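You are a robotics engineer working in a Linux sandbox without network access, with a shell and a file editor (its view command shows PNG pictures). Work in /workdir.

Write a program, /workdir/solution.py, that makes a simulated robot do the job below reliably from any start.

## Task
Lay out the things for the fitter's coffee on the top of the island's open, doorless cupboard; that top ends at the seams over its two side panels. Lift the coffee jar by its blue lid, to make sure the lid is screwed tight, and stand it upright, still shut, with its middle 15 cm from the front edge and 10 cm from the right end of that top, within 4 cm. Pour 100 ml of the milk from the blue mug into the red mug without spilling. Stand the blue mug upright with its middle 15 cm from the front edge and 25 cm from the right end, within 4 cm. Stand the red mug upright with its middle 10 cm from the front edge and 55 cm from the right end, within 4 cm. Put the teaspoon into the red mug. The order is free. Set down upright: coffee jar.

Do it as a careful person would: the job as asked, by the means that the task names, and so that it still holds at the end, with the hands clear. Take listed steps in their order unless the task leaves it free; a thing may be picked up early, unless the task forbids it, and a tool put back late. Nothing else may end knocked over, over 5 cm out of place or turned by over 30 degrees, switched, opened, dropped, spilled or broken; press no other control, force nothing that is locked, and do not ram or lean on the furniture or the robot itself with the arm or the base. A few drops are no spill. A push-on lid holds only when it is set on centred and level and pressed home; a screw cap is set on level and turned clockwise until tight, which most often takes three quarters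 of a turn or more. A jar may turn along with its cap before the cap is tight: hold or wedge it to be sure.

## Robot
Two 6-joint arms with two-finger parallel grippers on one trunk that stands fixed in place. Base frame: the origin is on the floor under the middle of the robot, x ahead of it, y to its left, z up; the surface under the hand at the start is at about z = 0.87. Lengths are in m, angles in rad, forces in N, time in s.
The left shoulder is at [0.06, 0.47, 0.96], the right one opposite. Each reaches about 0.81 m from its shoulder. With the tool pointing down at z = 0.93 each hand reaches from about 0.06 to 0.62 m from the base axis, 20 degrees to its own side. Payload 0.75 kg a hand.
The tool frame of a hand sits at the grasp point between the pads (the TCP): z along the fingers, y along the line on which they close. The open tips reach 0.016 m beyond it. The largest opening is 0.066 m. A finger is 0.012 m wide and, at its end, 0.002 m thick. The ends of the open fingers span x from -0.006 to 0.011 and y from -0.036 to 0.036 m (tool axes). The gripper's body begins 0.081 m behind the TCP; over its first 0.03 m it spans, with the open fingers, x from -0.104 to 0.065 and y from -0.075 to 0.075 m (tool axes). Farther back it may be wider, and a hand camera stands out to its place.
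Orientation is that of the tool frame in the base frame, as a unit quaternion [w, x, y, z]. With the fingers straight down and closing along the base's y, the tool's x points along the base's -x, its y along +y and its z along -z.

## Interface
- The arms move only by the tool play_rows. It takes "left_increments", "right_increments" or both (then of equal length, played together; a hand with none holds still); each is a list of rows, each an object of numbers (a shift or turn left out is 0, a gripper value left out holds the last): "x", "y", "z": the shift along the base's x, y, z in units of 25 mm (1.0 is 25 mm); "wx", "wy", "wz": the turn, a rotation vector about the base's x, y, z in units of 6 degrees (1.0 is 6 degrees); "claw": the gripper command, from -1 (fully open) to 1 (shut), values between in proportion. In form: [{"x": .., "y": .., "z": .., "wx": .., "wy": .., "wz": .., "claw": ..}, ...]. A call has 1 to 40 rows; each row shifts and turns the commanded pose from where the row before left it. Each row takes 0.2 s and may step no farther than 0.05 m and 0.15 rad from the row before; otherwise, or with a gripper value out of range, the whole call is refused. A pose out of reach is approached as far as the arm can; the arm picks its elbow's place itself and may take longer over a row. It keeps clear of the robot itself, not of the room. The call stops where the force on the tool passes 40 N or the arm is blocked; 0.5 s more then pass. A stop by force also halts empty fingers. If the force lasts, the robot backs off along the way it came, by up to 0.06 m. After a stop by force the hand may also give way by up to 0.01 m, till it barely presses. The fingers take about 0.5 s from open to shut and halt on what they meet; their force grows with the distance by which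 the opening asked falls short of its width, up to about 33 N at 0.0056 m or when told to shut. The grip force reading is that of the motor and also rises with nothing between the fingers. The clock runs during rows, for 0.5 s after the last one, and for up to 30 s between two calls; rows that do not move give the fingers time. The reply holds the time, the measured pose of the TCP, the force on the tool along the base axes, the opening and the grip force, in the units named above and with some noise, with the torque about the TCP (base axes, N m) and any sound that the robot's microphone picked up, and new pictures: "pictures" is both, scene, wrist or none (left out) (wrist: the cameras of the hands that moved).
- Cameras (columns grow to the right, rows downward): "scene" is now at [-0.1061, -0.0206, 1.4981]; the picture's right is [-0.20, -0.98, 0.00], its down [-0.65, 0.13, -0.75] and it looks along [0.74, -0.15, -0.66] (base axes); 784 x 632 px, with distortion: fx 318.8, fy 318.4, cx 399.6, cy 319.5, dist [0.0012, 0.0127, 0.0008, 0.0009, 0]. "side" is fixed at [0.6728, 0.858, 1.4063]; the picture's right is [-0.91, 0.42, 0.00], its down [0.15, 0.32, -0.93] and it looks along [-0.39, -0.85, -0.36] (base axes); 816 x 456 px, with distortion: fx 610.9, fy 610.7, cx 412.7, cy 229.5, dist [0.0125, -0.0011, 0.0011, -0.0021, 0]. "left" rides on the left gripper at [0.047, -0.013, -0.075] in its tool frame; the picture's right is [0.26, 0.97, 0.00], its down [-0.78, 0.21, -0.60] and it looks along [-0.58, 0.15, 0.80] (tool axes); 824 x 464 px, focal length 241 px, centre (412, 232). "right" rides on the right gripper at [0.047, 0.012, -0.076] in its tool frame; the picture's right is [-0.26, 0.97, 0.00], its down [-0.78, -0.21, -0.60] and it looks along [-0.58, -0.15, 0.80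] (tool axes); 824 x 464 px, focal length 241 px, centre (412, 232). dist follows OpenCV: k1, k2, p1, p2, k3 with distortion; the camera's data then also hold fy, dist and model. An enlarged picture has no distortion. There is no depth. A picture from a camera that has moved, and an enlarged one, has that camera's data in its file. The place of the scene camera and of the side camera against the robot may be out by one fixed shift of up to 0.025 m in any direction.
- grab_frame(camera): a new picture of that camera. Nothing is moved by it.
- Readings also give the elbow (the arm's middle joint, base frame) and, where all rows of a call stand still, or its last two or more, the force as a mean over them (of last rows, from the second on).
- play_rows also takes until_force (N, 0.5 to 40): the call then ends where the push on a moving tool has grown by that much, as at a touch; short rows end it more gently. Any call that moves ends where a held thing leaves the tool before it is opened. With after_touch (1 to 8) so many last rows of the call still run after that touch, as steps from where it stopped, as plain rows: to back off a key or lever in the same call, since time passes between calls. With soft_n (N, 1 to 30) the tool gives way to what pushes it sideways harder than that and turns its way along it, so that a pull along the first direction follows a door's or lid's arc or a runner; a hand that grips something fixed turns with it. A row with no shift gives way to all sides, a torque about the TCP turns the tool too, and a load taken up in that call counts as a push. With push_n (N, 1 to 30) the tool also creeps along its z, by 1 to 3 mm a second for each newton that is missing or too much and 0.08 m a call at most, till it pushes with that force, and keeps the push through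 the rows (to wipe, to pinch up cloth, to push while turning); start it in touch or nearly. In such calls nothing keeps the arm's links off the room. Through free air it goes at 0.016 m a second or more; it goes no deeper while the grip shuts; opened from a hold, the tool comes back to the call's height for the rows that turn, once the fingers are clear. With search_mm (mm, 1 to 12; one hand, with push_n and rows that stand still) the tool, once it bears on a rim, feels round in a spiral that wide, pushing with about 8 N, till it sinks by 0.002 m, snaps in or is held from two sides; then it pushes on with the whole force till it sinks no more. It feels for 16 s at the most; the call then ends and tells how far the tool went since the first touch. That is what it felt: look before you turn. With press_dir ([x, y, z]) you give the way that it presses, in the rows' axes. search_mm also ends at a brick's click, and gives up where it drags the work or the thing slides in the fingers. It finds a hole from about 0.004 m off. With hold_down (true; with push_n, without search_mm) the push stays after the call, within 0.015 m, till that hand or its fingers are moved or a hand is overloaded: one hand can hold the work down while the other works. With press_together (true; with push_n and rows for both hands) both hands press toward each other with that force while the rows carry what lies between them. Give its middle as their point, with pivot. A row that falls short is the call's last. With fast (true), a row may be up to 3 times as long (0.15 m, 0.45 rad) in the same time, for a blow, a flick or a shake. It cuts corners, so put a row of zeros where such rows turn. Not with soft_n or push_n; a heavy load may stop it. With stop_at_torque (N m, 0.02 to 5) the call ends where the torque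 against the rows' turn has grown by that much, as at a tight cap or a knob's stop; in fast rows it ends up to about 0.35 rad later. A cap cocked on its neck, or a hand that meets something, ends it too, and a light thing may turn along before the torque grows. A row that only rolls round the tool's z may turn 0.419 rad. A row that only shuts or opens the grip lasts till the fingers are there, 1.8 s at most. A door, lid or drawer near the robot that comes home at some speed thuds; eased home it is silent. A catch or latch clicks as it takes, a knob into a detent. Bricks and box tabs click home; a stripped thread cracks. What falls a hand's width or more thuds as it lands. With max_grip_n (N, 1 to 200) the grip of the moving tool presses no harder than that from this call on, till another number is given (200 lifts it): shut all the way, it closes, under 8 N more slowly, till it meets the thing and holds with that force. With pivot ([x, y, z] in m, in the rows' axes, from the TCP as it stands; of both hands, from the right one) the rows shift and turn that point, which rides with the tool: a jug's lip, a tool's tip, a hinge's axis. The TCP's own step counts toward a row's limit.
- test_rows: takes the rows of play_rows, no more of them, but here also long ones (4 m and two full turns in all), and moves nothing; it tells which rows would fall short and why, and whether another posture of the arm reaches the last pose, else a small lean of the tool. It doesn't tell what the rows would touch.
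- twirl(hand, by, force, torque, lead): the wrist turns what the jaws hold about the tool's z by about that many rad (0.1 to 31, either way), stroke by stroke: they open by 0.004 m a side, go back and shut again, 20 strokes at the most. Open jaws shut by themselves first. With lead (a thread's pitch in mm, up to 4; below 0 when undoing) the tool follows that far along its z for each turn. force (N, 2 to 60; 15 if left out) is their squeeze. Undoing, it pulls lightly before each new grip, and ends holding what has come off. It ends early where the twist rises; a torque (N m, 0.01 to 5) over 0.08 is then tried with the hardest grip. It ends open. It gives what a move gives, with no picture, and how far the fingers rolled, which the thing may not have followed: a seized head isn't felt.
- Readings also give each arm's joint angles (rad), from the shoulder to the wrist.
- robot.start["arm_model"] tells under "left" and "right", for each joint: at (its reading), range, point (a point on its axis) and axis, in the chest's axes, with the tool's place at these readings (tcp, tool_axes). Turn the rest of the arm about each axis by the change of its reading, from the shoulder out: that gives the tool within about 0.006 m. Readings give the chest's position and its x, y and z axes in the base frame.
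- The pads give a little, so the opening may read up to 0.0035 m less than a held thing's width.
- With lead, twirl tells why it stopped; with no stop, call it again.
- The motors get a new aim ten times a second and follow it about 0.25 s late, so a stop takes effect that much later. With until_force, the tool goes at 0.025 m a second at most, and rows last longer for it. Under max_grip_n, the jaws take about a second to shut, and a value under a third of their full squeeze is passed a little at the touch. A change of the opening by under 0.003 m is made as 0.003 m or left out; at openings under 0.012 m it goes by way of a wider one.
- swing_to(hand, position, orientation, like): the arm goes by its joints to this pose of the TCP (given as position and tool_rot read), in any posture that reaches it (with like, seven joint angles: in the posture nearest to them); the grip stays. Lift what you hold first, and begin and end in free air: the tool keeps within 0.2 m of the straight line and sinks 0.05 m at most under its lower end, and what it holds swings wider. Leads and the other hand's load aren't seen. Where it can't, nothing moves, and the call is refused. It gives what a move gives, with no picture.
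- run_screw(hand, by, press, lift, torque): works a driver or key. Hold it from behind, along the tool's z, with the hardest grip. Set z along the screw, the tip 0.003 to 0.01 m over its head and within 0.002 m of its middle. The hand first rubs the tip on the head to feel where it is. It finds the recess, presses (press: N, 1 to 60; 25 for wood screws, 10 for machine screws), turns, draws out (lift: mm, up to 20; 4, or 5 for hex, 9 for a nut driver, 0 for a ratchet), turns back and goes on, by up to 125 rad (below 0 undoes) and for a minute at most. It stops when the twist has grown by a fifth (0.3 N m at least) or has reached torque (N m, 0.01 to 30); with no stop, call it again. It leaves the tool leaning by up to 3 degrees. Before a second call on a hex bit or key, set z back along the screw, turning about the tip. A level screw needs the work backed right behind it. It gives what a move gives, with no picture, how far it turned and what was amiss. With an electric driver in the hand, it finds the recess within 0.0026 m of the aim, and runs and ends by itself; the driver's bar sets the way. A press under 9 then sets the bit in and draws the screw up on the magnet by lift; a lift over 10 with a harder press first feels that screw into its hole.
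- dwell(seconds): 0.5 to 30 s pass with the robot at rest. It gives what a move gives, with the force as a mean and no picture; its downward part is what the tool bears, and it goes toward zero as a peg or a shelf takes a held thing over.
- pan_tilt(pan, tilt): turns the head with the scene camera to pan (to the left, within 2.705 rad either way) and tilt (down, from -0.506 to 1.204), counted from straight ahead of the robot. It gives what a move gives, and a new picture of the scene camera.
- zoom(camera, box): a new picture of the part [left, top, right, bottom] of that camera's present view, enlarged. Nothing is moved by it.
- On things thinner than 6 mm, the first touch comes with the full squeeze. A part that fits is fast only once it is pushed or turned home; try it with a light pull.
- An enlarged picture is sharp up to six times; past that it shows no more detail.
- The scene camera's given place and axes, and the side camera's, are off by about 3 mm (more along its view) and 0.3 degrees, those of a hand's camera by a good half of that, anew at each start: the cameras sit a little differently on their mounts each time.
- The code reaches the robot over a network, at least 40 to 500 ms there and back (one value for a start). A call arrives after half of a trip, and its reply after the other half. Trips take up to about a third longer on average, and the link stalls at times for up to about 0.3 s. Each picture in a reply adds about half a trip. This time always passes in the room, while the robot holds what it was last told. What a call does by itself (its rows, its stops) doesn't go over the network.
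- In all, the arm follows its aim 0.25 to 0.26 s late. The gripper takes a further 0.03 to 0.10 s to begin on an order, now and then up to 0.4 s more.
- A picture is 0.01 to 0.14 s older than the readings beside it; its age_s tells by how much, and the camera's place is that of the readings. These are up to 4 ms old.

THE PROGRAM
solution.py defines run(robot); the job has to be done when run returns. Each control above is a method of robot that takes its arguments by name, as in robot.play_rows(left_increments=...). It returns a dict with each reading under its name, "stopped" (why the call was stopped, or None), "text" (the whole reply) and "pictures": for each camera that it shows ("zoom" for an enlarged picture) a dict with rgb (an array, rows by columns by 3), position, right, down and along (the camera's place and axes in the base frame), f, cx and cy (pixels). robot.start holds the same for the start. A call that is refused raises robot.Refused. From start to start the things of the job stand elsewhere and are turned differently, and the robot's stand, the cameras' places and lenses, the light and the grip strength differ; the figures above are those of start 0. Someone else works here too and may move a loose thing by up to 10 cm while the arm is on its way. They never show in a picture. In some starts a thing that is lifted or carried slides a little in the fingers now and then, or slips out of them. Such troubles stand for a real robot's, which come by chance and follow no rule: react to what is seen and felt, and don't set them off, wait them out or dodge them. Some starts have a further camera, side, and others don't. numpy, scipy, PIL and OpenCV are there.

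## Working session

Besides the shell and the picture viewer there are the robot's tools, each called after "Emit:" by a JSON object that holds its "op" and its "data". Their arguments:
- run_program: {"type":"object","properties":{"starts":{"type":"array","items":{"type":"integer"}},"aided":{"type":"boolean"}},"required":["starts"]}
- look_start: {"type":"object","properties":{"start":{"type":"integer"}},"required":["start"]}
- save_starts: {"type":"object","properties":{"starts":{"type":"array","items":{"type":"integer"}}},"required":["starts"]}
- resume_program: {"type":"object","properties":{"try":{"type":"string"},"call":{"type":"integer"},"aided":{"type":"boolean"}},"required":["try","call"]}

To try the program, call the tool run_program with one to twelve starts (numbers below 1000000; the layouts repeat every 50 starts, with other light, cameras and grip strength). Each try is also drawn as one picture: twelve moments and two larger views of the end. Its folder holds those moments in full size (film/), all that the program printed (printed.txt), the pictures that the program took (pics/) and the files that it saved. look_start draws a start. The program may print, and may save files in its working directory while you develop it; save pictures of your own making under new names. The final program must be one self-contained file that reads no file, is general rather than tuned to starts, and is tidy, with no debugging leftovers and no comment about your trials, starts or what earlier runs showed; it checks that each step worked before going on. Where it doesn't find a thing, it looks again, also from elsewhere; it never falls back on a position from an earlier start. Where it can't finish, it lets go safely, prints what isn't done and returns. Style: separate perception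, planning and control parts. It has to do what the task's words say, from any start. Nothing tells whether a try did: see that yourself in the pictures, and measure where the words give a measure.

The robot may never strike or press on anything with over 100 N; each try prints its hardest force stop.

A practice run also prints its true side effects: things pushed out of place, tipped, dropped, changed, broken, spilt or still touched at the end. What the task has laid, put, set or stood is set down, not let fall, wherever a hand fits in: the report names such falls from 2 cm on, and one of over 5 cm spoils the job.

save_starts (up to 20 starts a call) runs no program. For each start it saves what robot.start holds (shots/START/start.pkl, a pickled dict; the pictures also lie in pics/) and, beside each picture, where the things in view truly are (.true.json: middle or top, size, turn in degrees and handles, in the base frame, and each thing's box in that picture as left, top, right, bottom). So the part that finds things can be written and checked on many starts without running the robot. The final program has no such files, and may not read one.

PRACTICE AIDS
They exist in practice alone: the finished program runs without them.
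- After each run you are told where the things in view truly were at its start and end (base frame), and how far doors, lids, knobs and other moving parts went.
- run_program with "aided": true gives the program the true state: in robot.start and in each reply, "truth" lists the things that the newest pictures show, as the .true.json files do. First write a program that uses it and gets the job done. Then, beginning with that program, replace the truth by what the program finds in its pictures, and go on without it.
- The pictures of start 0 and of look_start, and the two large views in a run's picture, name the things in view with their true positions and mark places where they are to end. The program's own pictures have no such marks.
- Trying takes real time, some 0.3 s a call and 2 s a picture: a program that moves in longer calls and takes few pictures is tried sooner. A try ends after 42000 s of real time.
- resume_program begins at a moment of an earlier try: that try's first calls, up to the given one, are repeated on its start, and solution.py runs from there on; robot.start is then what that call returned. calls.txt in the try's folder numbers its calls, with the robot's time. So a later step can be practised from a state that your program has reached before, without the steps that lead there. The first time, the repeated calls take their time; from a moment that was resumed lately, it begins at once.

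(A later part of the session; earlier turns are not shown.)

```bash
cd /workdir; cat dev/src/a_head.py
```

```text
"""Lay out the fitter's coffee: jar, two mugs, 100 ml of milk and a teaspoon.

The program looks at the top, plans the next open step, carries it out and looks again,
until a last look shows everything in its place.

Lengths are in m, angles in rad, volumes in ml. A pose is a 4 x 4 matrix in the base frame.
A thing's pose has its origin in the middle of its foot, z up its axis and x toward a mug's
handle or the spoon's bowl.
"""
import copy
import functools
import itertools
from dataclasses import dataclass, field, replace

import cv2
import numpy as np
from scipy import ndimage, optimize, spatial
from scipy.spatial.transform import Rotation

# ======================================================================================
# Geometry
# ======================================================================================

X, Y, Z = np.eye(3)
deg = np.radians


def unit(v):
    v = np.asarray(v, float)
    return v / np.linalg.norm(v, axis=-1, keepdims=True)


def norm(v):
    return np.linalg.norm(v, axis=-1)


def wrap(angle):
    return (angle + np.pi) % (2 * np.pi) - np.pi


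def xyz(x, y, z):
    return np.stack(np.broadcast_arrays(x, y, z), -1).astype(float)


def spin(vector):
    """Rotation matrices of rotation vectors."""
    vector = np.asarray(vector, float)
    return Rotation.from_rotvec(vector.reshape(-1, 3)).as_matrix().reshape(vector.shape + (3,))


def about(axis, angle):
    return spin(np.multiply.outer(angle, axis))


def pose(position=(0, 0, 0), axes=np.eye(3)):
    position, axes = np.asarray(position, float), np.asarray(axes, float)
    matrix = np.zeros(np.broadcast_shapes(position.shape[:-1], axes.shape[:-2]) + (4, 4))
    matrix[..., :3, :3], matrix[..., :3, 3], matrix[..., 3, 3] = axes, position, 1
    return matrix


def place(p):
    return p[..., :3, 3]


def axes_of(p):
    return p[..., :3, :3]


def heading(p):
    return np.arctan2(p[..., 1, 0], p[..., 0, 0])


def tilt_of(p):
    return np.arccos(np.clip(p[..., 2, 2], -1, 1))


def shifted(p, by):
    return pose(place(p) + by, axes_of(p))


def turned(p, rotation, centre):
    return pose(centre + (rotation @ (place(p) - centre)[..., None])[..., 0], rotation @ axes_of(p))


def carried(p, points):
    """Points given in the frame of p, in the frame that p is given in."""
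    return np.asarray(points, float) @ np.swapaxes(axes_of(p), -1, -2) + (
        place(p) if p.ndim == 2 else place(p)[..., None, :])


def turn_between(a, b):
    return Rotation.from_matrix(axes_of(b) @ np.swapaxes(axes_of(a), -1, -2)).as_rotvec()


def swing(a, b):
    """The shortest rotation that takes direction a to direction b."""
    normal = np.cross(a, b)
    return spin(normal / (norm(normal) + 1e-12) * np.arctan2(norm(normal), np.dot(a, b)))


def line(a, b, step=0.02, turn=0.1):
    """Evenly spaced poses from a (left out) to b."""
    shift, rotation = place(b) - place(a), turn_between(a, b)
    count = max(1, int(np.ceil(max(norm(shift) / step, norm(rotation) / turn))))
    share = np.arange(1, count + 1)[:, None] / count
    return pose(place(a) + share * shift, spin(share * rotation) @ axes_of(a))


def circle(radius, height, angles=np.linspace(0, 2 * np.pi, 96, endpoint=False)):
    return xyz(radius * np.cos(angles), radius * np.sin(angles), height)


def grid(xs, ys, z=0.0):
    return xyz(np.asarray(xs)[:, None], np.asarray(ys)[None, :], z)


# ======================================================================================
# The job and its things
# ======================================================================================

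TABLE = 0.87
TOP_DEPTH, TOP_WIDTH, PANEL = 0.28, 0.65, 0.018
JAR, BLUE, RED, SPOON = "coffee jar", "blue mug", "red mug", "teaspoon"
STANDING = "teaspoon in the red mug"  # its pose is that of the mug, with x toward the spoon's handle
MUGS = (BLUE, RED)
GOALS = {JAR: (0.15, 0.10), BLUE: (0.15, 0.25), RED: (0.10, 0.55)}  # from front edge, right end
SETBACK = 0.012  # of the top's board behind the doors beside it; either may count as the front edge
MILK = 100.0

MUG_HEIGHT, MUG_RADIUS, MUG_WALL = 0.0955, 0.0398, 0.0038
MUG_FLOOR = 0.006
LID_FOOT, LID_TOP = 0.140, 0.166
HANDLE = np.array([[0.048, 0, 0.078], [0.057, 0, 0.078], [0.066, 0, 0.071], [0.071, 0, 0.058],
                   [0.067, 0, 0.043], [0.058, 0, 0.033], [0.048, 0, 0.028]])
# Along the spoon: distance from its middle, half width, height.
SPOON_LINES = np.array([[-0.070, 0.0020, 0.003], [-0.066, 0.0044, 0.003], [-0.045, 0.0044, 0.007],
                        [-0.015, 0.0031, 0.012], [0.005, 0.0021, 0.012], [0.021, 0.0021, 0.009],
                        [0.027, 0.0085, 0.008], [0.035, 0.0130, 0.008], [0.045, 0.0145, 0.008],
                        [0.055, 0.0128, 0.008], [0.064, 0.0085, 0.008], [0.070, 0.0025, 0.008]])
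SPOON_PINCH = np.array([-0.047, 0, 0.0065])  # where the fingers take it for the mug
SPOON_ARCH = np.array([-0.02, 0, 0.011])     # and where to move it


def rounded(radius, height, size, start, end):
    return [(radius + size * np.cos(a), height + size * np.sin(a))
            for a in deg(np.linspace(start, end, 4))]


@dataclass(frozen=True)
class Kind:
    """What is known of a thing before it is seen."""
    mass: float
    posts: list             # upright cylinders that contain it: x, radius, height
    colour: str = None      # of the round part by which it is found
    profile: list = None    # of that part: radius, height
    lip: tuple = None       # the ring where the colour ends at a mug's mouth


MUG_PROFILE = (rounded(0.0326, 0.0052, 0.0052, -90, 0)
               + rounded(MUG_RADIUS - 0.002, MUG_HEIGHT - 0.002, 0.002, 0, 90))
MUG_POSTS = [(0, 0.040, MUG_HEIGHT), (0.048, 0.012, 0.086), (0.066, 0.012, 0.084)]
KINDS = {
    JAR: Kind(0.45, [(0, 0.040, 0.135), (0, 0.033, LID_TOP)], "blue",
              [(0.0327, LID_FOOT)] + rounded(0.0297, LID_TOP - 0.0024, 0.0024, 0, 90)),
    BLUE: Kind(0.42, MUG_POSTS, "blue", MUG_PROFILE, (0.0382, 0.0951)),
    RED: Kind(0.32, MUG_POSTS, "red", MUG_PROFILE, (0.0362, 0.0945)),
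    SPOON: Kind(0.03, [(x, 0.007, 0.012) for x in (-0.063, -0.042, -0.021, 0, 0.02)]
                + [(0.037, 0.015, 0.012), (0.055, 0.015, 0.012)]),
    STANDING: Kind(0.03, [(0.032, 0.015, 0.125), (0.048, 0.015, 0.138)]),
}


def middle_of(name):
    """A thing's middle in its own frame; a mug's is drawn a little toward its handle."""
    return 0.0095 * X * (name in MUGS)


def bore(height):
    """A mug's inner radius at that height."""
    return MUG_RADIUS - MUG_WALL - 0.021 * (MUG_HEIGHT - height)


def mug_holds(level, tilt=0.0):
    """The milk in a tilted mug whose surface meets the low side of the wall at that height."""
    heights = np.linspace(MUG_FLOOR, level, 200)
    radius = bore(heights)
    dry = np.clip((bore(level) - (level - heights) / max(np.tan(tilt), 1e-6)) / radius, -1, 1)
    areas = radius ** 2 * (np.arccos(dry) - dry * np.sqrt(1 - dry ** 2))
    return 1e6 * areas.mean() * max(level - MUG_FLOOR, 0)


def brim_tilt(volume):
    """The tilt at which that much milk just reaches the lip."""
    tilts = deg(np.arange(90, 0, -1.0))
    return np.interp(volume, [mug_holds(MUG_HEIGHT, t) for t in tilts], tilts)


@dataclass
class World:
    """The top (origin at its front right corner, x to the back, y to the left) and the things."""
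    top: np.ndarray
    things: dict = field(default_factory=dict)

    def goal(self, name):
        return carried(self.top, GOALS[name] + (0,)) - SETBACK / 2 * self.top[:3, 0]

    def miss(self, name):
        return norm((carried(self.things[name], middle_of(name)) - self.goal(name))[:2])

    def on_top(self, points):
        return carried(np.linalg.inv(self.top), points)

    def without(self, *names):
        names += (STANDING,) * (RED in names)
        return World(self.top, {n: p for n, p in self.things.items() if n not in names})

    def after(self, name, p):
        return World(self.top, {**self.without(name).things, name: p})


class Trouble(Exception):
    """A step did not work out; it may be tried again after a new look."""
    weight = 1.0  # how much of the patience with a step it uses up


class Slip(Trouble):
    """The held thing slid in the fingers or out of them."""
    weight = 0.5


class Missing(Trouble):
    """A thing was not found from any side."""
    weight = 3.0


class Halt(Trouble):
    """The robot ended a move early."""
```

```bash
cd /workdir; sed -n 1,330p dev/src/e_job.py
```

```text
# ======================================================================================
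# The job
# ======================================================================================

HEAD_POSES = [(-0.1, 0.88), (-0.35, 0.8), (0.15, 0.95)]
GOOD_FIT = {JAR: 0.55, BLUE: 0.42, RED: 0.38, SPOON: 0.28}
PLACE_TOLERANCE, MILK_TOLERANCE = 0.019, 8.0
TILT_ALLOWANCE = deg(2.5)  # milk stands a little higher than the lip before it runs


def headed(name, p):
    """A frame in the middle of a thing's upper face that leaves out the turn about its axis."""
    return pose(carried(p, head_of(name)), swing(Z, p[:3, 2]))


def on_table(p):
    return pose(place(p) * (1, 1, 0) + TABLE * Z, about(Z, heading(p)))


class Job:
    def __init__(self, robot):
        self.head = Head(robot)
        self.arms = {side: Arm(robot, side) for side in ("left", "right")}
        self.limbs = [arm.limb for arm in self.arms.values()]
        self.world, self.jar_lifted = None, False
        self.far_votes, self.close_votes = {}, {}  # of head and hands, on where the mugs' handles point
        self.spoon_ready, self.dipped, self.spoon_in_red = False, False, None  # the last in the red mug's frame
        self.all_milk, self.in_blue, self.in_red = None, None, 0.0
        self.pours, self.gauged = 0, False

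    def stayed(self, name, p):
        return name in self.world.things and norm(place(self.world.things[name]) - place(p)) < 0.02

    def note(self, name, p):
        if not self.stayed(name, p):
            self.close_votes[name] = 0
        self.world.things[name] = p
        if name == RED and self.spoon_in_red is not None:
            self.world.things[STANDING] = p @ self.spoon_in_red

    # ---- Looking from the head -------------------------------------------------------

    def overview(self):
        view = self.head.look(carried(self.world.top, np.vstack(
            [grid((-0.05, TOP_DEPTH + 0.02), (-0.04, TOP_WIDTH + 0.04), z).reshape(-1, 3) for z in (0, 0.12)])))
        for arm in self.arms.values():
            arm.hide_in(view)
        return view

    def find_the_top(self):
        """Find the top, and the scene camera's true height from the things that stand on it."""
        feet = grid(np.arange(0.15, 0.68, 0.007), np.arange(-0.55, 0.42, 0.007), TABLE).reshape(-1, 3)
        for pan, tilt in HEAD_POSES:
            self.head.aim(pan, tilt)
            view = self.head.look(grid((0.17, 0.66), (-0.58, 0.42), TABLE))
            fits = {n: best_fit(view, KINDS[n], search_round(view, KINDS[n], feet), 0.002, 0.03) for n in GOALS}
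            errors = [place(p)[2] - TABLE for n, (p, fit) in fits.items() if fit > GOOD_FIT[n]]
            error = np.median(errors) if errors else 0.0
            self.head.too_high += error
            view.camera = shifted(view.camera, -error * Z)
            top = find_top(view)
            if top is not None:
                self.world = World(top)
                return
        raise Trouble("the cupboard's top was not found")

    def spot(self, view, name, exact=True):
        """Where this picture shows the thing standing or lying on the top, or None."""
        world, old = self.world, self.world.things.get(name)
        others = world.without(name, SPOON, STANDING).things
        if name == SPOON:
            p, fit = find_spoon(view, world, old, 0.008) if old is not None else (None, 0)
            if fit < GOOD_FIT[SPOON] + 0.05:
                p, fit = find_spoon(view, world)
                hidden = [view.shows(view.project(carried(q, SPOON_LINES * (1, 0, 1)))).mean() < 0.9
                          for q in (p, p if old is None else old)]
                fit = 0 if hidden[0] else fit - 0.15 * hidden[1]
        else:
            kind, leeway = KINDS[name], (0.002, 0.001) if exact else (0.05, 0.02)
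            feet = carried(world.top, grid(np.arange(0, TOP_DEPTH + 0.02, 0.006),
                                           np.arange(-0.05, TOP_WIDTH + 0.06, 0.006)).reshape(-1, 3))
            p, fit = best_fit(view, kind, search_round(view, kind, feet), *leeway)
            if fit < GOOD_FIT[name]:  # it may stand partly behind another thing
                rest = view.behind(others)
                p, fit = best_fit(rest, kind, search_round(rest, kind, feet, 12), *leeway)
        if fit < GOOD_FIT[name] or any(norm(place(p) - place(other)) < 0.04 for other in others.values()):
            return None
        p = on_table(p)
        if name in MUGS:
            self.far_votes[name] = handle_votes(view, name, p, world)
            earlier = 0
            if self.stayed(name, p):
                earlier = self.close_votes[name] + 2 * np.cos(deg(np.arange(0, 360, 5.0)) - heading(old))
            p = with_handle(p, self.far_votes[name] + earlier)
        return p

    def loose_things(self):
        taken = [arm.hand.name for arm in self.arms.values() if arm.hand.holding]
        taken += [SPOON] * (self.spoon_in_red is not None)
        return [name for name in (JAR, BLUE, RED, SPOON) if name not in taken]

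    def views(self):
        """The usual view; then, for what that doesn't show, with the head turned and from the hands."""
        yield self.overview(), True
        for pan, tilt in HEAD_POSES[1:] + HEAD_POSES[:1]:
            self.head.aim(pan, tilt)
            yield self.overview(), True
        for arm, across in ((self.arms["left"], 0.50), (self.arms["right"], 0.18)):
            middle = carried(self.world.top, (TOP_DEPTH / 2, across, 0))
            self.travel(arm, arm.limb.overlooking(middle, 0, 0.27))
            view = arm.look(middle + grid((-0.15, 0.15), (-0.22, 0.22)))
            self.rest(arm)
            yield view, False

    def survey(self):
        """With the arms at rest, find everything anew."""
        missing = self.loose_things()
        try:
            for view, exact in self.views():
                for name in list(missing):
                    p = self.spot(view, name, exact)
                    if p is not None:
                        self.note(name, p)
                        missing.remove(name)
                if not missing:
                    break
        except Halt as halt:
            print(f"While looking round: {halt}.")
            self.make_safe()
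        self.world = self.world.without(*missing)

    def glance(self):
        """While an arm is at work, note what can be seen, and tell whether anything has been moved."""
        view, moved = self.overview(), False
        for name in self.loose_things():
            p, old = self.spot(view, name), self.world.things.get(name)
            if p is None or old is None or lookalike_at(view, name, p, self.world):
                continue
            if 0.012 < norm(place(p) - place(old)) < 0.13:
                self.note(name, p)
                moved = True
        return moved

    def locate_load(self, arm, view=None):
        """See where the held thing truly is, and so the hand; tell whether it could be seen."""
        name, expected = arm.hand.name, arm.load
        if name == SPOON:
            return False
        view = view or self.head.look(around(name, expected, 0.04))
        seen, fit = fit_round(view, KINDS[name], expected, 0.06, 0.01)
        if fit < GOOD_FIT[name] + 0.05 or norm(place(seen) - place(expected)) > 0.03:
            return False
        arm.correct(expected, seen)
        return True

    # ---- Looking from the hand -------------------------------------------------------

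    def sight(self, arm, name, within, in_view=1.0):
        """Find a thing, of which that share is in view, with the hand's camera; it tells where the hand truly is."""
        known, kind = self.world.things[name], KINDS[name]
        view = arm.look(around(name, known, within + 0.005))
        if name == SPOON:
            seen, fit = find_spoon(view, self.world, known, within)
        else:
            feet = search_near(view, kind, known, within)
            seen, fit = best_fit(view, kind, feet, 0.03 if arm.hand.holding else 0.06, 0.02)
        if fit < in_view * GOOD_FIT[name] + 0.1 * (name == SPOON) or tilt_of(seen) > deg(12):
            raise Trouble(f"the {name} is not where it was seen")
        shift = carried(seen, head_of(name)) - carried(known, head_of(name))
        telling = name != SPOON and not arm.hand.holding  # of the errors that the arm usually has
        if abs(shift[2]) > 0.022 or norm(shift) > (0.02 if telling and arm.limb.sighted else within + 0.01):
            arm.limb.sighted = False
            raise Trouble(f"the {name} may have been moved")
        if name == SPOON:
            self.note(name, pose(place(known), axes_of(seen)))
            if seen[:3, 0] @ known[:3, 0] < 0:
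                raise Trouble("the spoon lies the other way round")
        elif name in MUGS and telling:
            self.close_votes[name] += handle_votes(view, name, seen, self.world)
            better = with_handle(known, self.far_votes[name] + self.close_votes[name])
            if norm(turn_between(known, better)) > deg(12):
                self.note(name, better)
        arm.correct(headed(name, seen), headed(name, known))
        if telling:
            arm.limb.sighted, arm.limb.usual_error = True, (arm.limb.offset, arm.limb.slant)
            for limb in self.limbs:
                if not limb.sighted:
                    limb.offset, limb.usual_error = arm.limb.offset, (arm.limb.offset, limb.slant)
        return view, seen

    def check_hold(self, arm):
        """Make sure that the thing is still in the fingers, and see how it sits there now."""
        name = arm.hand.name
        if not arm.grips():
            raise Slip(f"the {name} is not in the fingers")
        if name == SPOON and arm.width < SPOON_ON_ITS_SIDE:
            raise Slip("the spoon has rolled over in the fingers")
        if name != SPOON:
            seen, fit = fit_held(arm.look(around(name, arm.load, 0.02)), KINDS[name], arm.load)
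            if fit < 0.8 * GOOD_FIT[name]:
                raise Slip(f"the {name} doesn't sit in the fingers as it should")
            arm.hand = replace(arm.hand, grip=np.linalg.inv(seen) @ arm.tool)

    def look_into(self, name):
        """Close views into a standing mug, from the head and from the nearer hand, each with the mug's pose."""
        known = self.world.things[name]
        view = self.head.look(around(name, known, 0.02))
        from_head = view, fit_round(view, KINDS[name], known, 0.003, 0.003)[0]
        arm = min(self.arms.values(), key=lambda a: a.limb.distance(place(known)))
        self.travel(arm, arm.limb.overlooking(place(known), 0.07, 0.21))
        from_hand = self.sight(arm, name, 0.035)
        self.rest(arm)
        return from_head, from_hand

    # ---- Handling --------------------------------------------------------------------

    def travel(self, arm, target, opening=None):
        path = self.world and plan_travel(arm.hand, arm.tool, target, self.world, TIGHT)
        if path is None:
            path = travel_path(arm.limb, arm.tool, target, 0.1 * (place(arm.tool)[2] < TABLE + 0.22), 0)
        arm.follow(path[1:], opening)

    def rest(self, arm):
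        arm.hand = Hand(arm.limb)
        if norm(place(arm.read) - place(arm.limb.rest)) > 0.02:
            self.travel(arm, arm.limb.as_true(arm.limb.rest), 0.066)
        arm.limb.assume_usual_error()

    def sight_for_grip(self, arm, hand, within):
        """Sight the thing, and give the tool's pose for the planned grip if that can still be had."""
        name, planned = hand.name, self.world.things[hand.name]
        self.sight(arm, name, within)
        tool = self.world.things[name] @ hand.grip
        if name in MUGS and not np.allclose(self.world.things[name], planned):
            raise Trouble(f"the {name}'s handle is not where it was seen")
        if not np.isfinite(stop_cost(hand, tool[None], self.world, TIGHT)[0]):
            raise Trouble(f"the {name} has to be taken in another way")
        return tool

    def reach_for(self, arm, plan):
        """Hover over the thing and make sure that the plan still holds."""
        arm.follow(plan.approach[1:])
        if self.glance():
            raise Trouble("something was moved")
        return self.sight_for_grip(arm, plan.hand, 0.035)

    def straddle_lid(self, arm, tool):
        """The lid is nearly as wide as the jaws open: they go down beside it and advance by sight."""
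        back = unit(tool[:3, 0] * (1, 1, 0))
        arm.move(shifted(backed_off(JAR, tool), 0.024 * back), within=0.002)
        self.sight(arm, JAR, 0.012)
        for short in (0.024, 0.015, 0.008, 0):
            arm.move(shifted(tool, short * back), 0.005, within=(0.003, 0.0008, 0.004))
            self.sight(arm, JAR, 0.012)
        if norm(place(arm.tool) - place(tool)) > 0.008:
            raise Trouble("the lid is not between the fingers")

    def lower_fingers(self, arm, tool):
        """Bring the fingers down over a mug's wall, or to the top on both sides of the spoon."""
        name = arm.hand.name
        arm.move(backed_off(name, tool), within=0.002, opening=OPENING[name])
        tool = self.sight_for_grip(arm, arm.hand, 0.012)
        if name == SPOON:
            arm.move(shifted(tool, 0.024 * Z), 0.006, within=0.002)
            arm.move(shifted(tool, 0.012 * Z), 0.004)
            arm.touch_down(carried(arm.tool, FINGERTIP)[2] - TABLE - 0.001)
            clearance = carried(arm.hand.grip, FINGERTIP)[2]
            if clearance > 0.002:
                arm.move(shifted(arm.tool, clearance * Z), within=0.0013)
        else:
            arm.move(tool, 0.007, within=0.002)

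    def grasp(self, arm, plan):
        hand, name = plan.hand, plan.hand.name
        tool = self.reach_for(arm, plan)
        arm.hand = replace(hand, holding=False)
        if name == JAR:
            self.straddle_lid(arm, tool)
        else:
            self.lower_fingers(arm, tool)
        arm.set_fingers(0)
        if not arm.grips() or name == SPOON and arm.width < SPOON_ON_ITS_SIDE:
            raise Trouble(f"the fingers missed the {name} or have it askew")
        arm.hand, arm.trail, self.world = hand, shifted(arm.tool, LIFT * Z)[None], self.world.without(name)
        arm.move(shifted(arm.tool, LIFT * Z), 0.005)
        arm.limb.assume_usual_error()
        self.check_hold(arm)

    def carry(self, arm, errand_in):
        """Take the held thing to where the errand is done, and give the plan that was followed."""
        for _ in range(4):
            plan = plan_errand([(0, arm.hand, arm.tool)], errand_in(self.world), self.world, TIGHT)
            if plan is None:
                break
            arm.trail = np.concatenate([arm.trail, plan.carry])
            try:
                arm.follow(plan.carry[1:])
            except Halt as halt:  # a stretched arm's friction can read as a push
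                print(f"While carrying the {arm.hand.name}: {halt}.")
                arm.move(shifted(arm.tool, max(TABLE + LIFT - place(arm.load)[2], 0) * Z), 0.005)
                plan = None
            self.check_hold(arm)
            if not self.glance() and plan:
                return plan
        raise Trouble(f"there is no clear way for the {arm.hand.name}")

    def set_down(self, arm, end, hold_known=True):
        """Lower the held thing; the last of the way is felt out, and all of it if the hold is in doubt."""
        if not self.locate_load(arm):
            arm.limb.assume_usual_error()
        end = pose(place(end), about(Z, heading(arm.load)))
        try:
            arm.move(shifted(end, (0.009 if hold_known else LIFT) * Z) @ arm.hand.grip, 0.006)
            arm.touch_down((place(arm.load)[2] - TABLE) * hold_known)
        except Halt as halt:
            print(f"While setting down the {arm.hand.name}: {halt}.")
            arm.touch_down(0)
        self.note(arm.hand.name, end)
        self.let_go(arm)

    def let_go(self, arm):
        name = arm.hand.name
        arm.hand = replace(arm.hand, holding=False)
        arm.relax()
        arm.set_fingers(OPENING[name])
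        arm.move(backed_off(name, arm.tool, 0.008), 0.007)
        self.rest(arm)

    def lift_jar(self, arm):
        """Raise the jar well clear of the top, hanging by its lid."""
```

```bash
cd /workdir; sed -n 330,601p dev/src/e_job.py
```

```text
        """Raise the jar well clear of the top, hanging by its lid."""
        low = arm.tool
        arm.move(shifted(low, 0.05 * Z))
        self.check_hold(arm)
        self.jar_lifted = True
        arm.move(low)

    # ---- Milk and spoon --------------------------------------------------------------

    def milk_in(self, name):
        """The milk in a standing mug, or None where its line isn't plain."""
        from_head, from_hand = self.look_into(name)
        found = (milk_level_from_afar(*from_head), milk_level_from_above(*from_hand))
        levels = [level for level, plainness in found if plainness > 0.35]
        if not levels:
            return None
        return mug_holds(np.mean(levels) if np.ptp(levels) < 0.003 else levels[-1])

    def gauge(self):
        """Measure the milk. What was poured shows in the tilt reached and in the levels of both mugs."""
        blue = self.milk_in(BLUE)
        if not self.pours:
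            self.all_milk, self.in_blue = blue, blue or 1.7 * MILK
        else:
            gone = self.all_milk and blue and self.all_milk - blue
            estimates = [amount for amount in (self.milk_in(RED), gone) if amount is not None]
            self.in_red = np.median(estimates + [self.in_red] * bool(self.all_milk or not estimates))
            self.all_milk = self.all_milk or self.in_blue + self.in_red
            self.in_blue = self.all_milk - self.in_red
        self.gauged = True

    def line_up(self, arm, errand, direction):
        """Bring the blue mug's lip over the red one, with both in one picture."""
        for _ in range(4):
            known = self.world.things[RED]
            view = self.head.look(np.vstack([around(RED, known, 0.03), around(BLUE, arm.load, 0.03)]))
            if not self.locate_load(arm, view):
                raise Trouble("the blue mug can't be seen over the red one")
            view.hide(carried(arm.load, skin(KINDS[BLUE])))
            red, fit = fit_round(view, KINDS[RED], known, 0.003, 0.002)
            if fit < 0.7 * GOOD_FIT[RED] or norm(place(red) - place(known)) > 0.012:
                raise Trouble("the red mug is not where it was seen")
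            self.note(RED, pose(place(red), axes_of(known)))
            target = pour_poses(arm.hand, self.world.things[RED], direction, errand.ready_tilt)
            if norm(place(target) - place(arm.tool)) < 0.004 and norm(turn_between(arm.tool, target)) < deg(2):
                return
            arm.move(target, 0.006, within=0.002)
        raise Trouble("the blue mug didn't come to rest over the red one")

    def pour(self, arm, errand, direction):
        """Tip the mug till it can hold only what is to stay in it."""
        self.line_up(arm, errand, direction)
        amount = min(MILK - self.in_red, self.in_blue - 3)
        last = min(brim_tilt(self.in_blue - amount) + TILT_ALLOWANCE + deg(self.pours), deg(90))
        count = int((last - errand.ready_tilt) / deg(2)) + 1
        down = np.r_[np.linspace(errand.ready_tilt, last, count + 1)[1:], [last] * 8]
        up = np.r_[np.arange(last - deg(5), deg(35), -deg(5)), [deg(35)] * 4]
        self.in_blue, self.in_red = self.in_blue - amount, self.in_red + amount
        self.pours, self.gauged = self.pours + 1, False
        try:
            arm.follow(pour_poses(arm.hand, self.world.things[RED], direction, down))
        finally:
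            arm.follow(pour_poses(arm.hand, self.world.things[RED], direction, up[up < tilt_of(arm.load)]))

    def after_pouring(self, world):
        """The blue mug goes where the right arm can take it."""
        return put_anywhere(BLUE, world, place(world.things[RED]), self.arms["right"].limb)

    def check_spoon(self, arm, target):
        """Move to the target, and see from the pictures before and after how the spoon hangs in the fingers."""
        def look():
            return arm.look(carried(swung_spoons(arm.load), grid((0.02, 0.08), (-0.02, 0.02), 0.008).reshape(-1, 3)))

        before = look()
        arm.move(target, within=0.002)
        seen, fit = find_held_spoon(before, look(), swung_spoons(arm.load))
        if fit < 0.2:
            raise Trouble("the spoon's bowl can't be seen under the fingers")
        swung = norm(turn_between(arm.load, seen))
        arm.hand = replace(arm.hand, grip=np.linalg.inv(seen) @ arm.tool)
        if swung > deg(12):
            raise Slip("the spoon has swung in the fingers and has to be taken anew")

    def sight_past_spoon(self, arm, end):
        """Find the red mug through the gap between the fingers, if need be from farther to either side."""
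        for aside in (0.024, 0.004, 0.044):
            arm.move(Dip.looking_pose(arm.hand, end, self.world, aside))
            try:
                self.sight(arm, RED, 0.035, 0.4)
                break
            except Trouble as trouble:
                print(f"While looking past the spoon: {trouble}.")
        arm.move(Dip.looking_pose(arm.hand, end, self.world), within=0.002)
        self.sight(arm, RED, 0.012, 0.55)

    def dip(self, arm, end):
        self.sight_past_spoon(arm, end)
        self.check_spoon(arm, Dip.finish(arm.hand, end, self.world)[0])
        path = Dip.finish(arm.hand, (end[0], tilt_of(arm.load)), self.world)
        arm.move(path[0], within=0.002)
        self.check_hold(arm)
        self.dipped = True
        try:
            arm.follow(path[1:])
        except Halt:
            arm.move(path[0])  # straight back out of the mug
            raise
        self.let_go(arm)
        if not self.sees_spoon_in_red():
            raise Trouble("the spoon can't be seen in the red mug")

    def sees_spoon_in_red(self):
        votes = np.max([standing_spoon_votes(*look) for look in self.look_into(RED)], 0)
        if votes.max() > 0.66:
            red = self.world.things[RED]
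            self.spoon_in_red = np.linalg.inv(red) @ with_handle(red, votes)
            self.world = self.world.without(SPOON)
            self.note(RED, red)
        return self.spoon_in_red is not None

    # ---- The order of work -----------------------------------------------------------

    def require(self, *names):
        for name in names:
            if name not in self.world.things:
                raise Missing(f"the {name} can't be found")

    def attempt(self, name, errand_in, fixed=()):
        """Do an errand with a thing, or a move that clears the way for it."""
        self.require(name, *fixed)
        plan = plan_step(self.limbs, name, errand_in, self.world, fixed)
        if plan is None:
            raise Trouble(f"no way was found to handle the {name}")
        self.try_out(plan)

    def try_out(self, plan):
        """Carry out a plan; a grip that gives trouble is less favoured from then on."""
        try:
            self.carry_out(plan)
        except Trouble as trouble:
            if not isinstance(trouble, Slip):
                plan.hand.limb.failures.append((plan.hand.name, plan.hand.grip))
            raise

    def carry_out(self, plan):
        arm, name, errand = self.arms[plan.hand.limb.side], plan.hand.name, plan.errand

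        def require_firm_hold(slide):
            if place(arm.hand.grip)[2] > place(plan.hand.grip)[2] + slide:
                raise Slip(f"the {name} has slid in the fingers and has to be taken anew")

        self.grasp(arm, plan)
        if isinstance(errand, Pour):
            require_firm_hold(0.008)
            direction = self.carry(arm, lambda world: errand).end
            require_firm_hold(0.020)
            self.pour(arm, errand, direction)
            self.set_down(arm, self.carry(arm, self.after_pouring).end)
        elif isinstance(errand, Dip):
            self.dip(arm, self.carry(arm, lambda world: errand).end)
        else:
            end = self.carry(arm, lambda world: errand).end
            if name == JAR and not self.jar_lifted and norm(place(end) - self.world.goal(JAR)) < PLACE_TOLERANCE:
                require_firm_hold(0.007)
                self.lift_jar(arm)
            self.set_down(arm, end)

    def recover(self, arm):
        """After trouble: set down what is still held, and bring the arm to rest."""
        name = arm.hand.name
        if arm.hand.holding and arm.grips():
            self.glance()
            here = put_among(name, on_table(arm.load)[None], np.zeros(1), self.world)
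            plan = None
            for errand in (here, put_for(arm.limb, name, self.world, place(arm.load))):
                plan = plan or plan_errand([(0, arm.hand, arm.tool)], errand, self.world, TIGHT)
            if plan:
                arm.follow(plan.carry[1:])
            else:
                arm.retrace()
            self.set_down(arm, plan.end if plan else on_table(arm.load), hold_known=False)
        elif name:
            self.let_go(arm)
        else:
            self.rest(arm)

    def make_safe(self):
        """Free both arms, and tell whether that worked."""
        for arm in self.arms.values():
            for _ in range(3):
                try:
                    self.recover(arm)
                    break
                except Trouble as trouble:
                    print(f"While freeing the {arm.side} arm: {trouble}.")
        return not any(arm.hand.name for arm in self.arms.values())

    def stands(self, name):
        return name in self.world.things and self.world.miss(name) < PLACE_TOLERANCE

    def stand(self, name):
        self.attempt(name, functools.partial(put_at_goal, name))

    def at_red_mug(self, work_on):
        """Work that waits till the red mug, if it was moved, is back in its place."""
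        return lambda: work_on() if self.stands(RED) else self.stand(RED)

    def lay_spoon_ready(self):
        plan = len(self.world.things) == len(self.loose_things()) == 4 and plan_spoon_ready(self.limbs, self.world)
        if plan:
            self.try_out(plan)
        self.spoon_ready = True

    def pour_milk(self):
        self.require(BLUE)
        if self.spoon_in_red is not None:
            raise Trouble("the spoon is in the milk's way")
        if not self.gauged:
            self.gauge()
            return
        try:
            self.attempt(BLUE, lambda world: Pour(max(brim_tilt(self.in_blue) - deg(14), deg(30))), (RED,))
        except Slip:
            self.gauged = False
            raise

    def put_spoon_in(self):
        may_be_in = self.dipped or SPOON not in self.world.things
        if not (may_be_in and self.sees_spoon_in_red()):
            self.attempt(SPOON, lambda world: Dip(), (RED,))

    def steps(self):
        """Each step's words, whether it is done, and how to work on it."""
        return [("lifting the jar and standing it in its place",
                 lambda: self.jar_lifted and self.stands(JAR), lambda: self.stand(JAR)),
                ("standing the red mug in its place", lambda: self.stands(RED), lambda: self.stand(RED)),
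                ("laying the spoon ready", lambda: self.spoon_ready or self.pours, self.lay_spoon_ready),
                ("pouring the milk", lambda: self.gauged and self.in_red > MILK - MILK_TOLERANCE,
                 self.at_red_mug(self.pour_milk)),
                ("standing the blue mug in its place", lambda: self.stands(BLUE), lambda: self.stand(BLUE)),
                ("putting the spoon into the red mug", lambda: self.spoon_in_red is not None,
                 self.at_red_mug(self.put_spoon_in))]

    def work(self):
        self.make_safe()
        self.find_the_top()
        self.survey()
        steps = self.steps()
        for words, done, work_on in 2 * steps[:-1] + 3 * steps:  # once in the mug, the spoon is in the milk's way
            troubles = 0
            for _ in range(20):
                if done() or troubles >= 3:
                    break
                try:
                    work_on()
                except Trouble as trouble:
                    print(f"While {words}: {trouble}.")
                    troubles += trouble.weight
                    if not self.make_safe():
                        raise Trouble("an arm can't be freed") from trouble
                self.survey()


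def run(robot):
    job = Job(robot)
    try:
        job.work()
    except (Trouble, robot.Refused, ValueError) as trouble:
        print(f"Giving up: {trouble}.")
        job.make_safe()
    undone = [words for words, done, _ in job.steps() if job.world is None or not done()]
    print("Not done: " + "; ".join(undone) + "." if undone else "The coffee things are laid out.")
```

```bash
cd /workdir; head -5 runs/041_start36/calls.txt; wc -l runs/041_start*/calls.txt; cut -c1-140 runs/041_start32/calls.txt | sed -n 95,230p
```

```text
1 1.7 s play_rows
2 5.9 s play_rows
3 7.1 s pan_tilt
4 7.3 s zoom
5 8.4 s zoom
  204 runs/041_start32/calls.txt
  205 runs/041_start33/calls.txt
  205 runs/041_start34/calls.txt
  245 runs/041_start35/calls.txt
  405 runs/041_start36/calls.txt
  258 runs/041_start37/calls.txt
  327 runs/041_start38/calls.txt
  225 runs/041_start39/calls.txt
  304 runs/041_start40/calls.txt
  199 runs/041_start41/calls.txt
 2577 total
95 155.4 s play_rows
96 164.3 s play_rows
97 164.6 s zoom
98 166.2 s zoom
99 171.0 s play_rows
100 171.3 s zoom
101 176.2 s play_rows
102 176.4 s zoom
103 183.9 s play_rows
104 184.1 s zoom
105 186.0 s zoom
106 187.7 s play_rows
107 187.8 s zoom
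108 190.5 s play_rows
109 191.5 s play_rows
110 192.4 s play_rows
111 194.0 s play_rows
112 195.7 s play_rows
113 195.9 s zoom
114 199.7 s play_rows
115 199.9 s zoom
116 200.3 s zoom
117 202.0 s zoom
118 203.4 s play_rows
119 203.6 s zoom
120 209.5 s play_rows
121 212.4 s play_rows
122 217.5 s play_rows
123 217.7 s zoom
124 218.1 s zoom
125 221.2 s zoom
126 222.4 s play_rows
127 223.9 s play_rows
128 225.0 s play_rows
129 226.2 s play_rows
130 227.1 s play_rows
131 228.0 s play_rows
132 229.6 s play_rows
133 232.1 s play_rows
134 239.1 s play_rows
135 239.3 s zoom
136 241.1 s zoom
137 246.5 s play_rows
138 246.7 s zoom
139 252.4 s play_rows
140 252.6 s zoom
141 256.9 s play_rows
142 257.1 s zoom
143 261.6 s play_rows
144 261.8 s zoom
145 269.9 s play_rows
146 270.2 s zoom
147 272.1 s zoom
148 273.9 s play_rows
149 275.0 s play_rows
150 275.9 s play_rows
151 276.1 s zoom
152 278.8 s play_rows
153 280.6 s play_rows
154 282.4 s play_rows
155 282.6 s zoom
156 285.6 s play_rows
157 285.8 s zoom
158 286.2 s zoom
159 287.9 s zoom
160 289.5 s play_rows
161 290.6 s play_rows
162 291.8 s play_rows
163 292.7 s play_rows
164 293.8 s play_rows
165 295.3 s play_rows
166 297.9 s play_rows
167 304.1 s play_rows
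168 304.3 s zoom
169 311.9 s play_rows
170 312.1 s zoom
171 313.7 s zoom
172 315.6 s play_rows
173 315.8 s zoom
174 317.5 s play_rows
175 318.4 s play_rows
176 319.8 s play_rows
177 321.3 s play_rows
178 322.4 s play_rows
179 323.6 s play_rows
180 324.5 s play_rows
181 326.0 s play_rows
182 327.7 s play_rows
183 334.1 s play_rows
184 334.3 s zoom
185 335.7 s play_rows
186 335.9 s zoom
187 337.1 s play_rows
188 337.4 s zoom
189 338.0 s zoom
190 339.4 s play_rows
191 340.3 s play_rows
192 340.6 s zoom
193 341.6 s play_rows
194 342.6 s play_rows
195 346.8 s play_rows
196 347.8 s play_rows
197 349.3 s play_rows
198 351.4 s play_rows
199 359.2 s play_rows
200 359.4 s zoom
201 363.7 s play_rows
202 363.9 s zoom
203 368.3 s play_rows
204 368.7 s zoom
```

```bash
cd /workdir; grep -n "def milk_level_from_afar" -A75 dev/src/b_see.py; cat dev/vz.py | head -60; cat runs/041_start32/pics/005_zoom.json
```

```text
369:def milk_level_from_afar(view, p):
370-    """The height at which the dark wall turns into the lighter milk, and how plain that is."""
371-    heights, light, shown = far_wall(view, p)
372-    shown = ndimage.minimum_filter1d(shown, 9, axis=0)
373-    rise = (np.clip(np.gradient(light, axis=0) / 0.02, -1, 1) * shown).sum(1) / (shown.sum(1) + 20)
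374-    plainness = rise - 0.5 * ndimage.median_filter(rise, 41, mode="nearest")
375-    return heights[np.argmax(plainness)], plainness.max()
376-
377-
378-def milk_level_from_above(view, p):
379-    """The height of the milk by the dark band just over it, and how plain that is."""
380-    (heights, light, shown), k = far_wall(view, p), 24
381-    shown = shown[:-2 * k] & shown[2 * k:]
382-    darker = np.clip(np.minimum(light[:-2 * k], light[2 * k:]) - light[k:-k], -0.2, 0.3) / 0.15
383-    plainness = (darker * shown).sum(1) / (shown.sum(1) + 20)
384-    return heights[k + np.argmax(plainness)] - 0.0015, plainness.max()
385-
386-
387-# ---- The spoon -----------------------------------------------------------------------
388-
389-def spoon_part(first, last):
390-    """Points on a stretch of the spoon and just beside it, with weights that sum to 1 and to -1."""
391-    xs = np.arange(first, last, 0.002)
392-    half, height = (np.interp(xs, SPOON_LINES[:, 0], SPOON_LINES[:, k]) for k in (1, 2))
393-    end = SPOON_LINES[-1, 0] * np.sign(first)
394-    on = np.vstack([xyz(xs, k * np.maximum(half - 0.001, 0), height) for k in (-1, -0.5, 0, 0.5, 1)])
395-    beside = np.vstack([xyz(xs, k * (half + gap), height) for k in (-1, 1) for gap in (0.003, 0.006)]
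396-                       + [xyz(k * end, np.linspace(-0.003, 0.003, 8), 0.005) for k in (1.04, 1.08)])
397-    return np.vstack([on, beside]), np.r_[np.full(len(on), 1 / len(on)), np.full(len(beside), -1 / len(beside))]
398-
399-
400-SPOON_PARTS = (spoon_part(-0.068, 0.023), spoon_part(0.026, 0.069))
401-
402-
403-def together(matches):
404-    """A match that is good only if every part matches."""
405-    return np.prod(np.maximum(matches, 0), 0) ** (1 / len(matches))
406-
407-
408-def metal(view, scale, valid):
409-    """1 where the picture has the sharp lights and darks of polished steel, 0 on plain wood."""
410-    light, shrink = np.log(view.rgb.sum(2) + 30), min(1.0, 500 / scale)
411-    small, share = (cv2.resize(image, None, fx=shrink, fy=shrink, interpolation=cv2.INTER_AREA)
412-                    for image in (light, valid))
413-    share = (share > 0.99) + 1e-4
414-    nearby = np.divide(*(ndimage.gaussian_filter(image, 0.02 * scale * shrink) for image in (small * share, share)))
415-    wood = ndimage.median_filter(np.where(share > 1, small, nearby), max(5, int(0.05 * scale * shrink)))
416-    contrast = abs(cv2.GaussianBlur(light, (0, 0), 0.6) - cv2.resize(wood, tuple(view.size)))
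417-    size = 2 * int(0.0015 * scale + 0.5) + 1
418-    contrast = cv2.morphologyEx(np.clip((contrast - 0.1) / 0.3, 0, 1), cv2.MORPH_CLOSE, np.ones((size, size)))
419-    return (contrast * valid + 0.15 * (1 - valid)).astype(np.float32)
420-
421-
422-def find_spoon(view, world, near=None, within=0.03):
423-    """The spoon lying on the top, anywhere or near a pose, and how well it fits."""
424-    board = grid(np.linspace(0.003, TOP_DEPTH - 0.01, 30), np.linspace(-0.1, TOP_WIDTH - 0.004, 70))
425-    valid = view.silhouette(carried(world.top, board)) * (1 - view.hidden)
426-    for name, p in world.without(SPOON).things.items():
427-        for x, radius, height in KINDS[name].posts:
428-            post = np.vstack([circle(radius + 0.002, h) for h in np.linspace(0, height, 6)]) + x * X
429-            valid *= 1 - view.silhouette(carried(p, post))
430-    image = metal(view, view.scale(place(near) if near is not None else carried(world.top, (0.1, 0.3, 0))), valid)
431-
432-    def search_round_about(p, reach):
433-        parts = [part for part in SPOON_PARTS if view.sample(valid, view.project(carried(p, part[0]))).mean() > 0.6]
434-        span = (-reach, reach)
435-        return match_spoon(view, image, parts or SPOON_PARTS, p, np.arange(-20, 21, 4.0), span, span)
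436-
437-    if near is None:
438-        p, fit = match_spoon(view, image, SPOON_PARTS, world.top, np.arange(0, 360, 4.0),
439-                             (-0.02, TOP_DEPTH - 0.035), (-0.05, TOP_WIDTH + 0.05))
440-    else:
441-        p, fit = search_round_about(near, within)
442-    # Shadows blur the shape; the bowl is the end with more steel on it.
443-    either_way = p @ pose(axes=about(Z, np.array([0, np.pi])))
444-    bowls = view.project(carried(either_way, SPOON_PARTS[1][0][SPOON_PARTS[1][1] > 0]))
import cv2, numpy as np, json, pickle
def load(path):
    c=json.load(open(path+'.json')); c={k:(np.array(v) if isinstance(v,list) else v) for k,v in c.items()}
    c['rgb']=cv2.imread(path+'.png')[:,:,::-1].copy(); return c
def proj(c,P):
    d=np.atleast_2d(P)-c['position']; z=d@c['along']; x=d@c['right']/z; y=d@c['down']/z
    if 'dist' in c:
        k1,k2,p1,p2,k3=c['dist']; r=x*x+y*y; g=1+k1*r+k2*r*r+k3*r**3
        x,y=x*g+2*p1*x*y+p2*(r+2*x*x),y*g+p1*(r+2*y*y)+2*p2*x*y
    return np.c_[c['f']*x+c['cx'],c.get('fy',c['f'])*y+c['cy']]
def circ(c,r,z,n=90):
    a=np.linspace(0,2*np.pi,n); return np.c_[c[0]+r*np.cos(a),c[1]+r*np.sin(a),np.full(n,z)]
def draw(im,uv,col=(0,255,0),s=1):
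    cv2.polylines(im,[np.round(((uv+0.5)*s-0.5)*16).astype(np.int32)],False,col,1,cv2.LINE_AA,4)
def axis(t):
    y=np.radians(t['yaw']); return np.array(t['centre'][:2])-0.019*np.array([np.cos(y),np.sin(y)])
def grid(ims,n,path,h=None):
    if h: ims=[cv2.resize(i,None,fx=h/i.shape[0],fy=h/i.shape[0],interpolation=cv2.INTER_AREA) for i in ims]
    H=max(i.shape[0] for i in ims); W=max(i.shape[1] for i in ims)
    ims=[cv2.copyMakeBorder(i,0,H-i.shape[0],0,W-i.shape[1],0) for i in ims]
    while len(ims)%n: ims.append(ims[0]*0)
    cv2.imwrite(path,np.vstack([np.hstack(ims[i:i+n]) for i in range(0,len(ims),n)])[:,:,::-1])
def plot(series,W=600,H=170,title=''):
    im=np.full((H,W,3),255,np.uint8); xs=np.concatenate([np.asarray(s[0],float) for s in series]); ys=np.concatenate([np.asarray(s[1],float) for s in series])
    x0,x1,y0,y1=xs.min(),xs.max()+1e-9,np.nanmin(ys),np.nanmax(ys)+1e-9
    f=lambda x,y:np.c_[40+(np.asarray(x)-x0)/(x1-x0)*(W-50),H-15-(np.asarray(y)-y0)/(y1-y0)*(H-25)]
    def ticks(a,b,n):
        s=10**np.floor(np.log10((b-a)/n)); s*=[k for k in(1,2,5,10) if (b-a)/(s*k)<=n][0]; return np.arange(np.ceil(a/s)*s,b,s)
    for y in ticks(y0,y1,7):
        v=int(f([x0],[y])[0,1]); cv2.line(im,(40,v),(W,v),(220,220,220)); cv2.putText(im,f'{y:.4g}',(0,v+4),0,0.35,(0,0,0))
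    for x in ticks(x0,x1,12):
        v=int(f([x],[y0])[0,0]); cv2.line(im,(v,0),(v,H-15),(230,230,230)); cv2.putText(im,f'{x:.4g}',(v-8,H-3),0,0.35,(0,0,0))
    for s,c in zip(series,[(0,0,255),(255,0,0),(0,150,0),(200,0,200),(0,170,200),(0,0,0)]*5):
        uv=f(s[0],s[1]); uv=uv[np.isfinite(uv).all(1)]
        if len(s)<3: draw(im,uv,c)
        if len(uv)<200 or len(s)>2:
            for u in uv: cv2.circle(im,tuple(u.astype(int)),2,c,-1)
    cv2.putText(im,title,(45,12),0,0.4,(0,0,0)); return imcat: runs/041_start32/pics/005_zoom.json: No such file or directory
```

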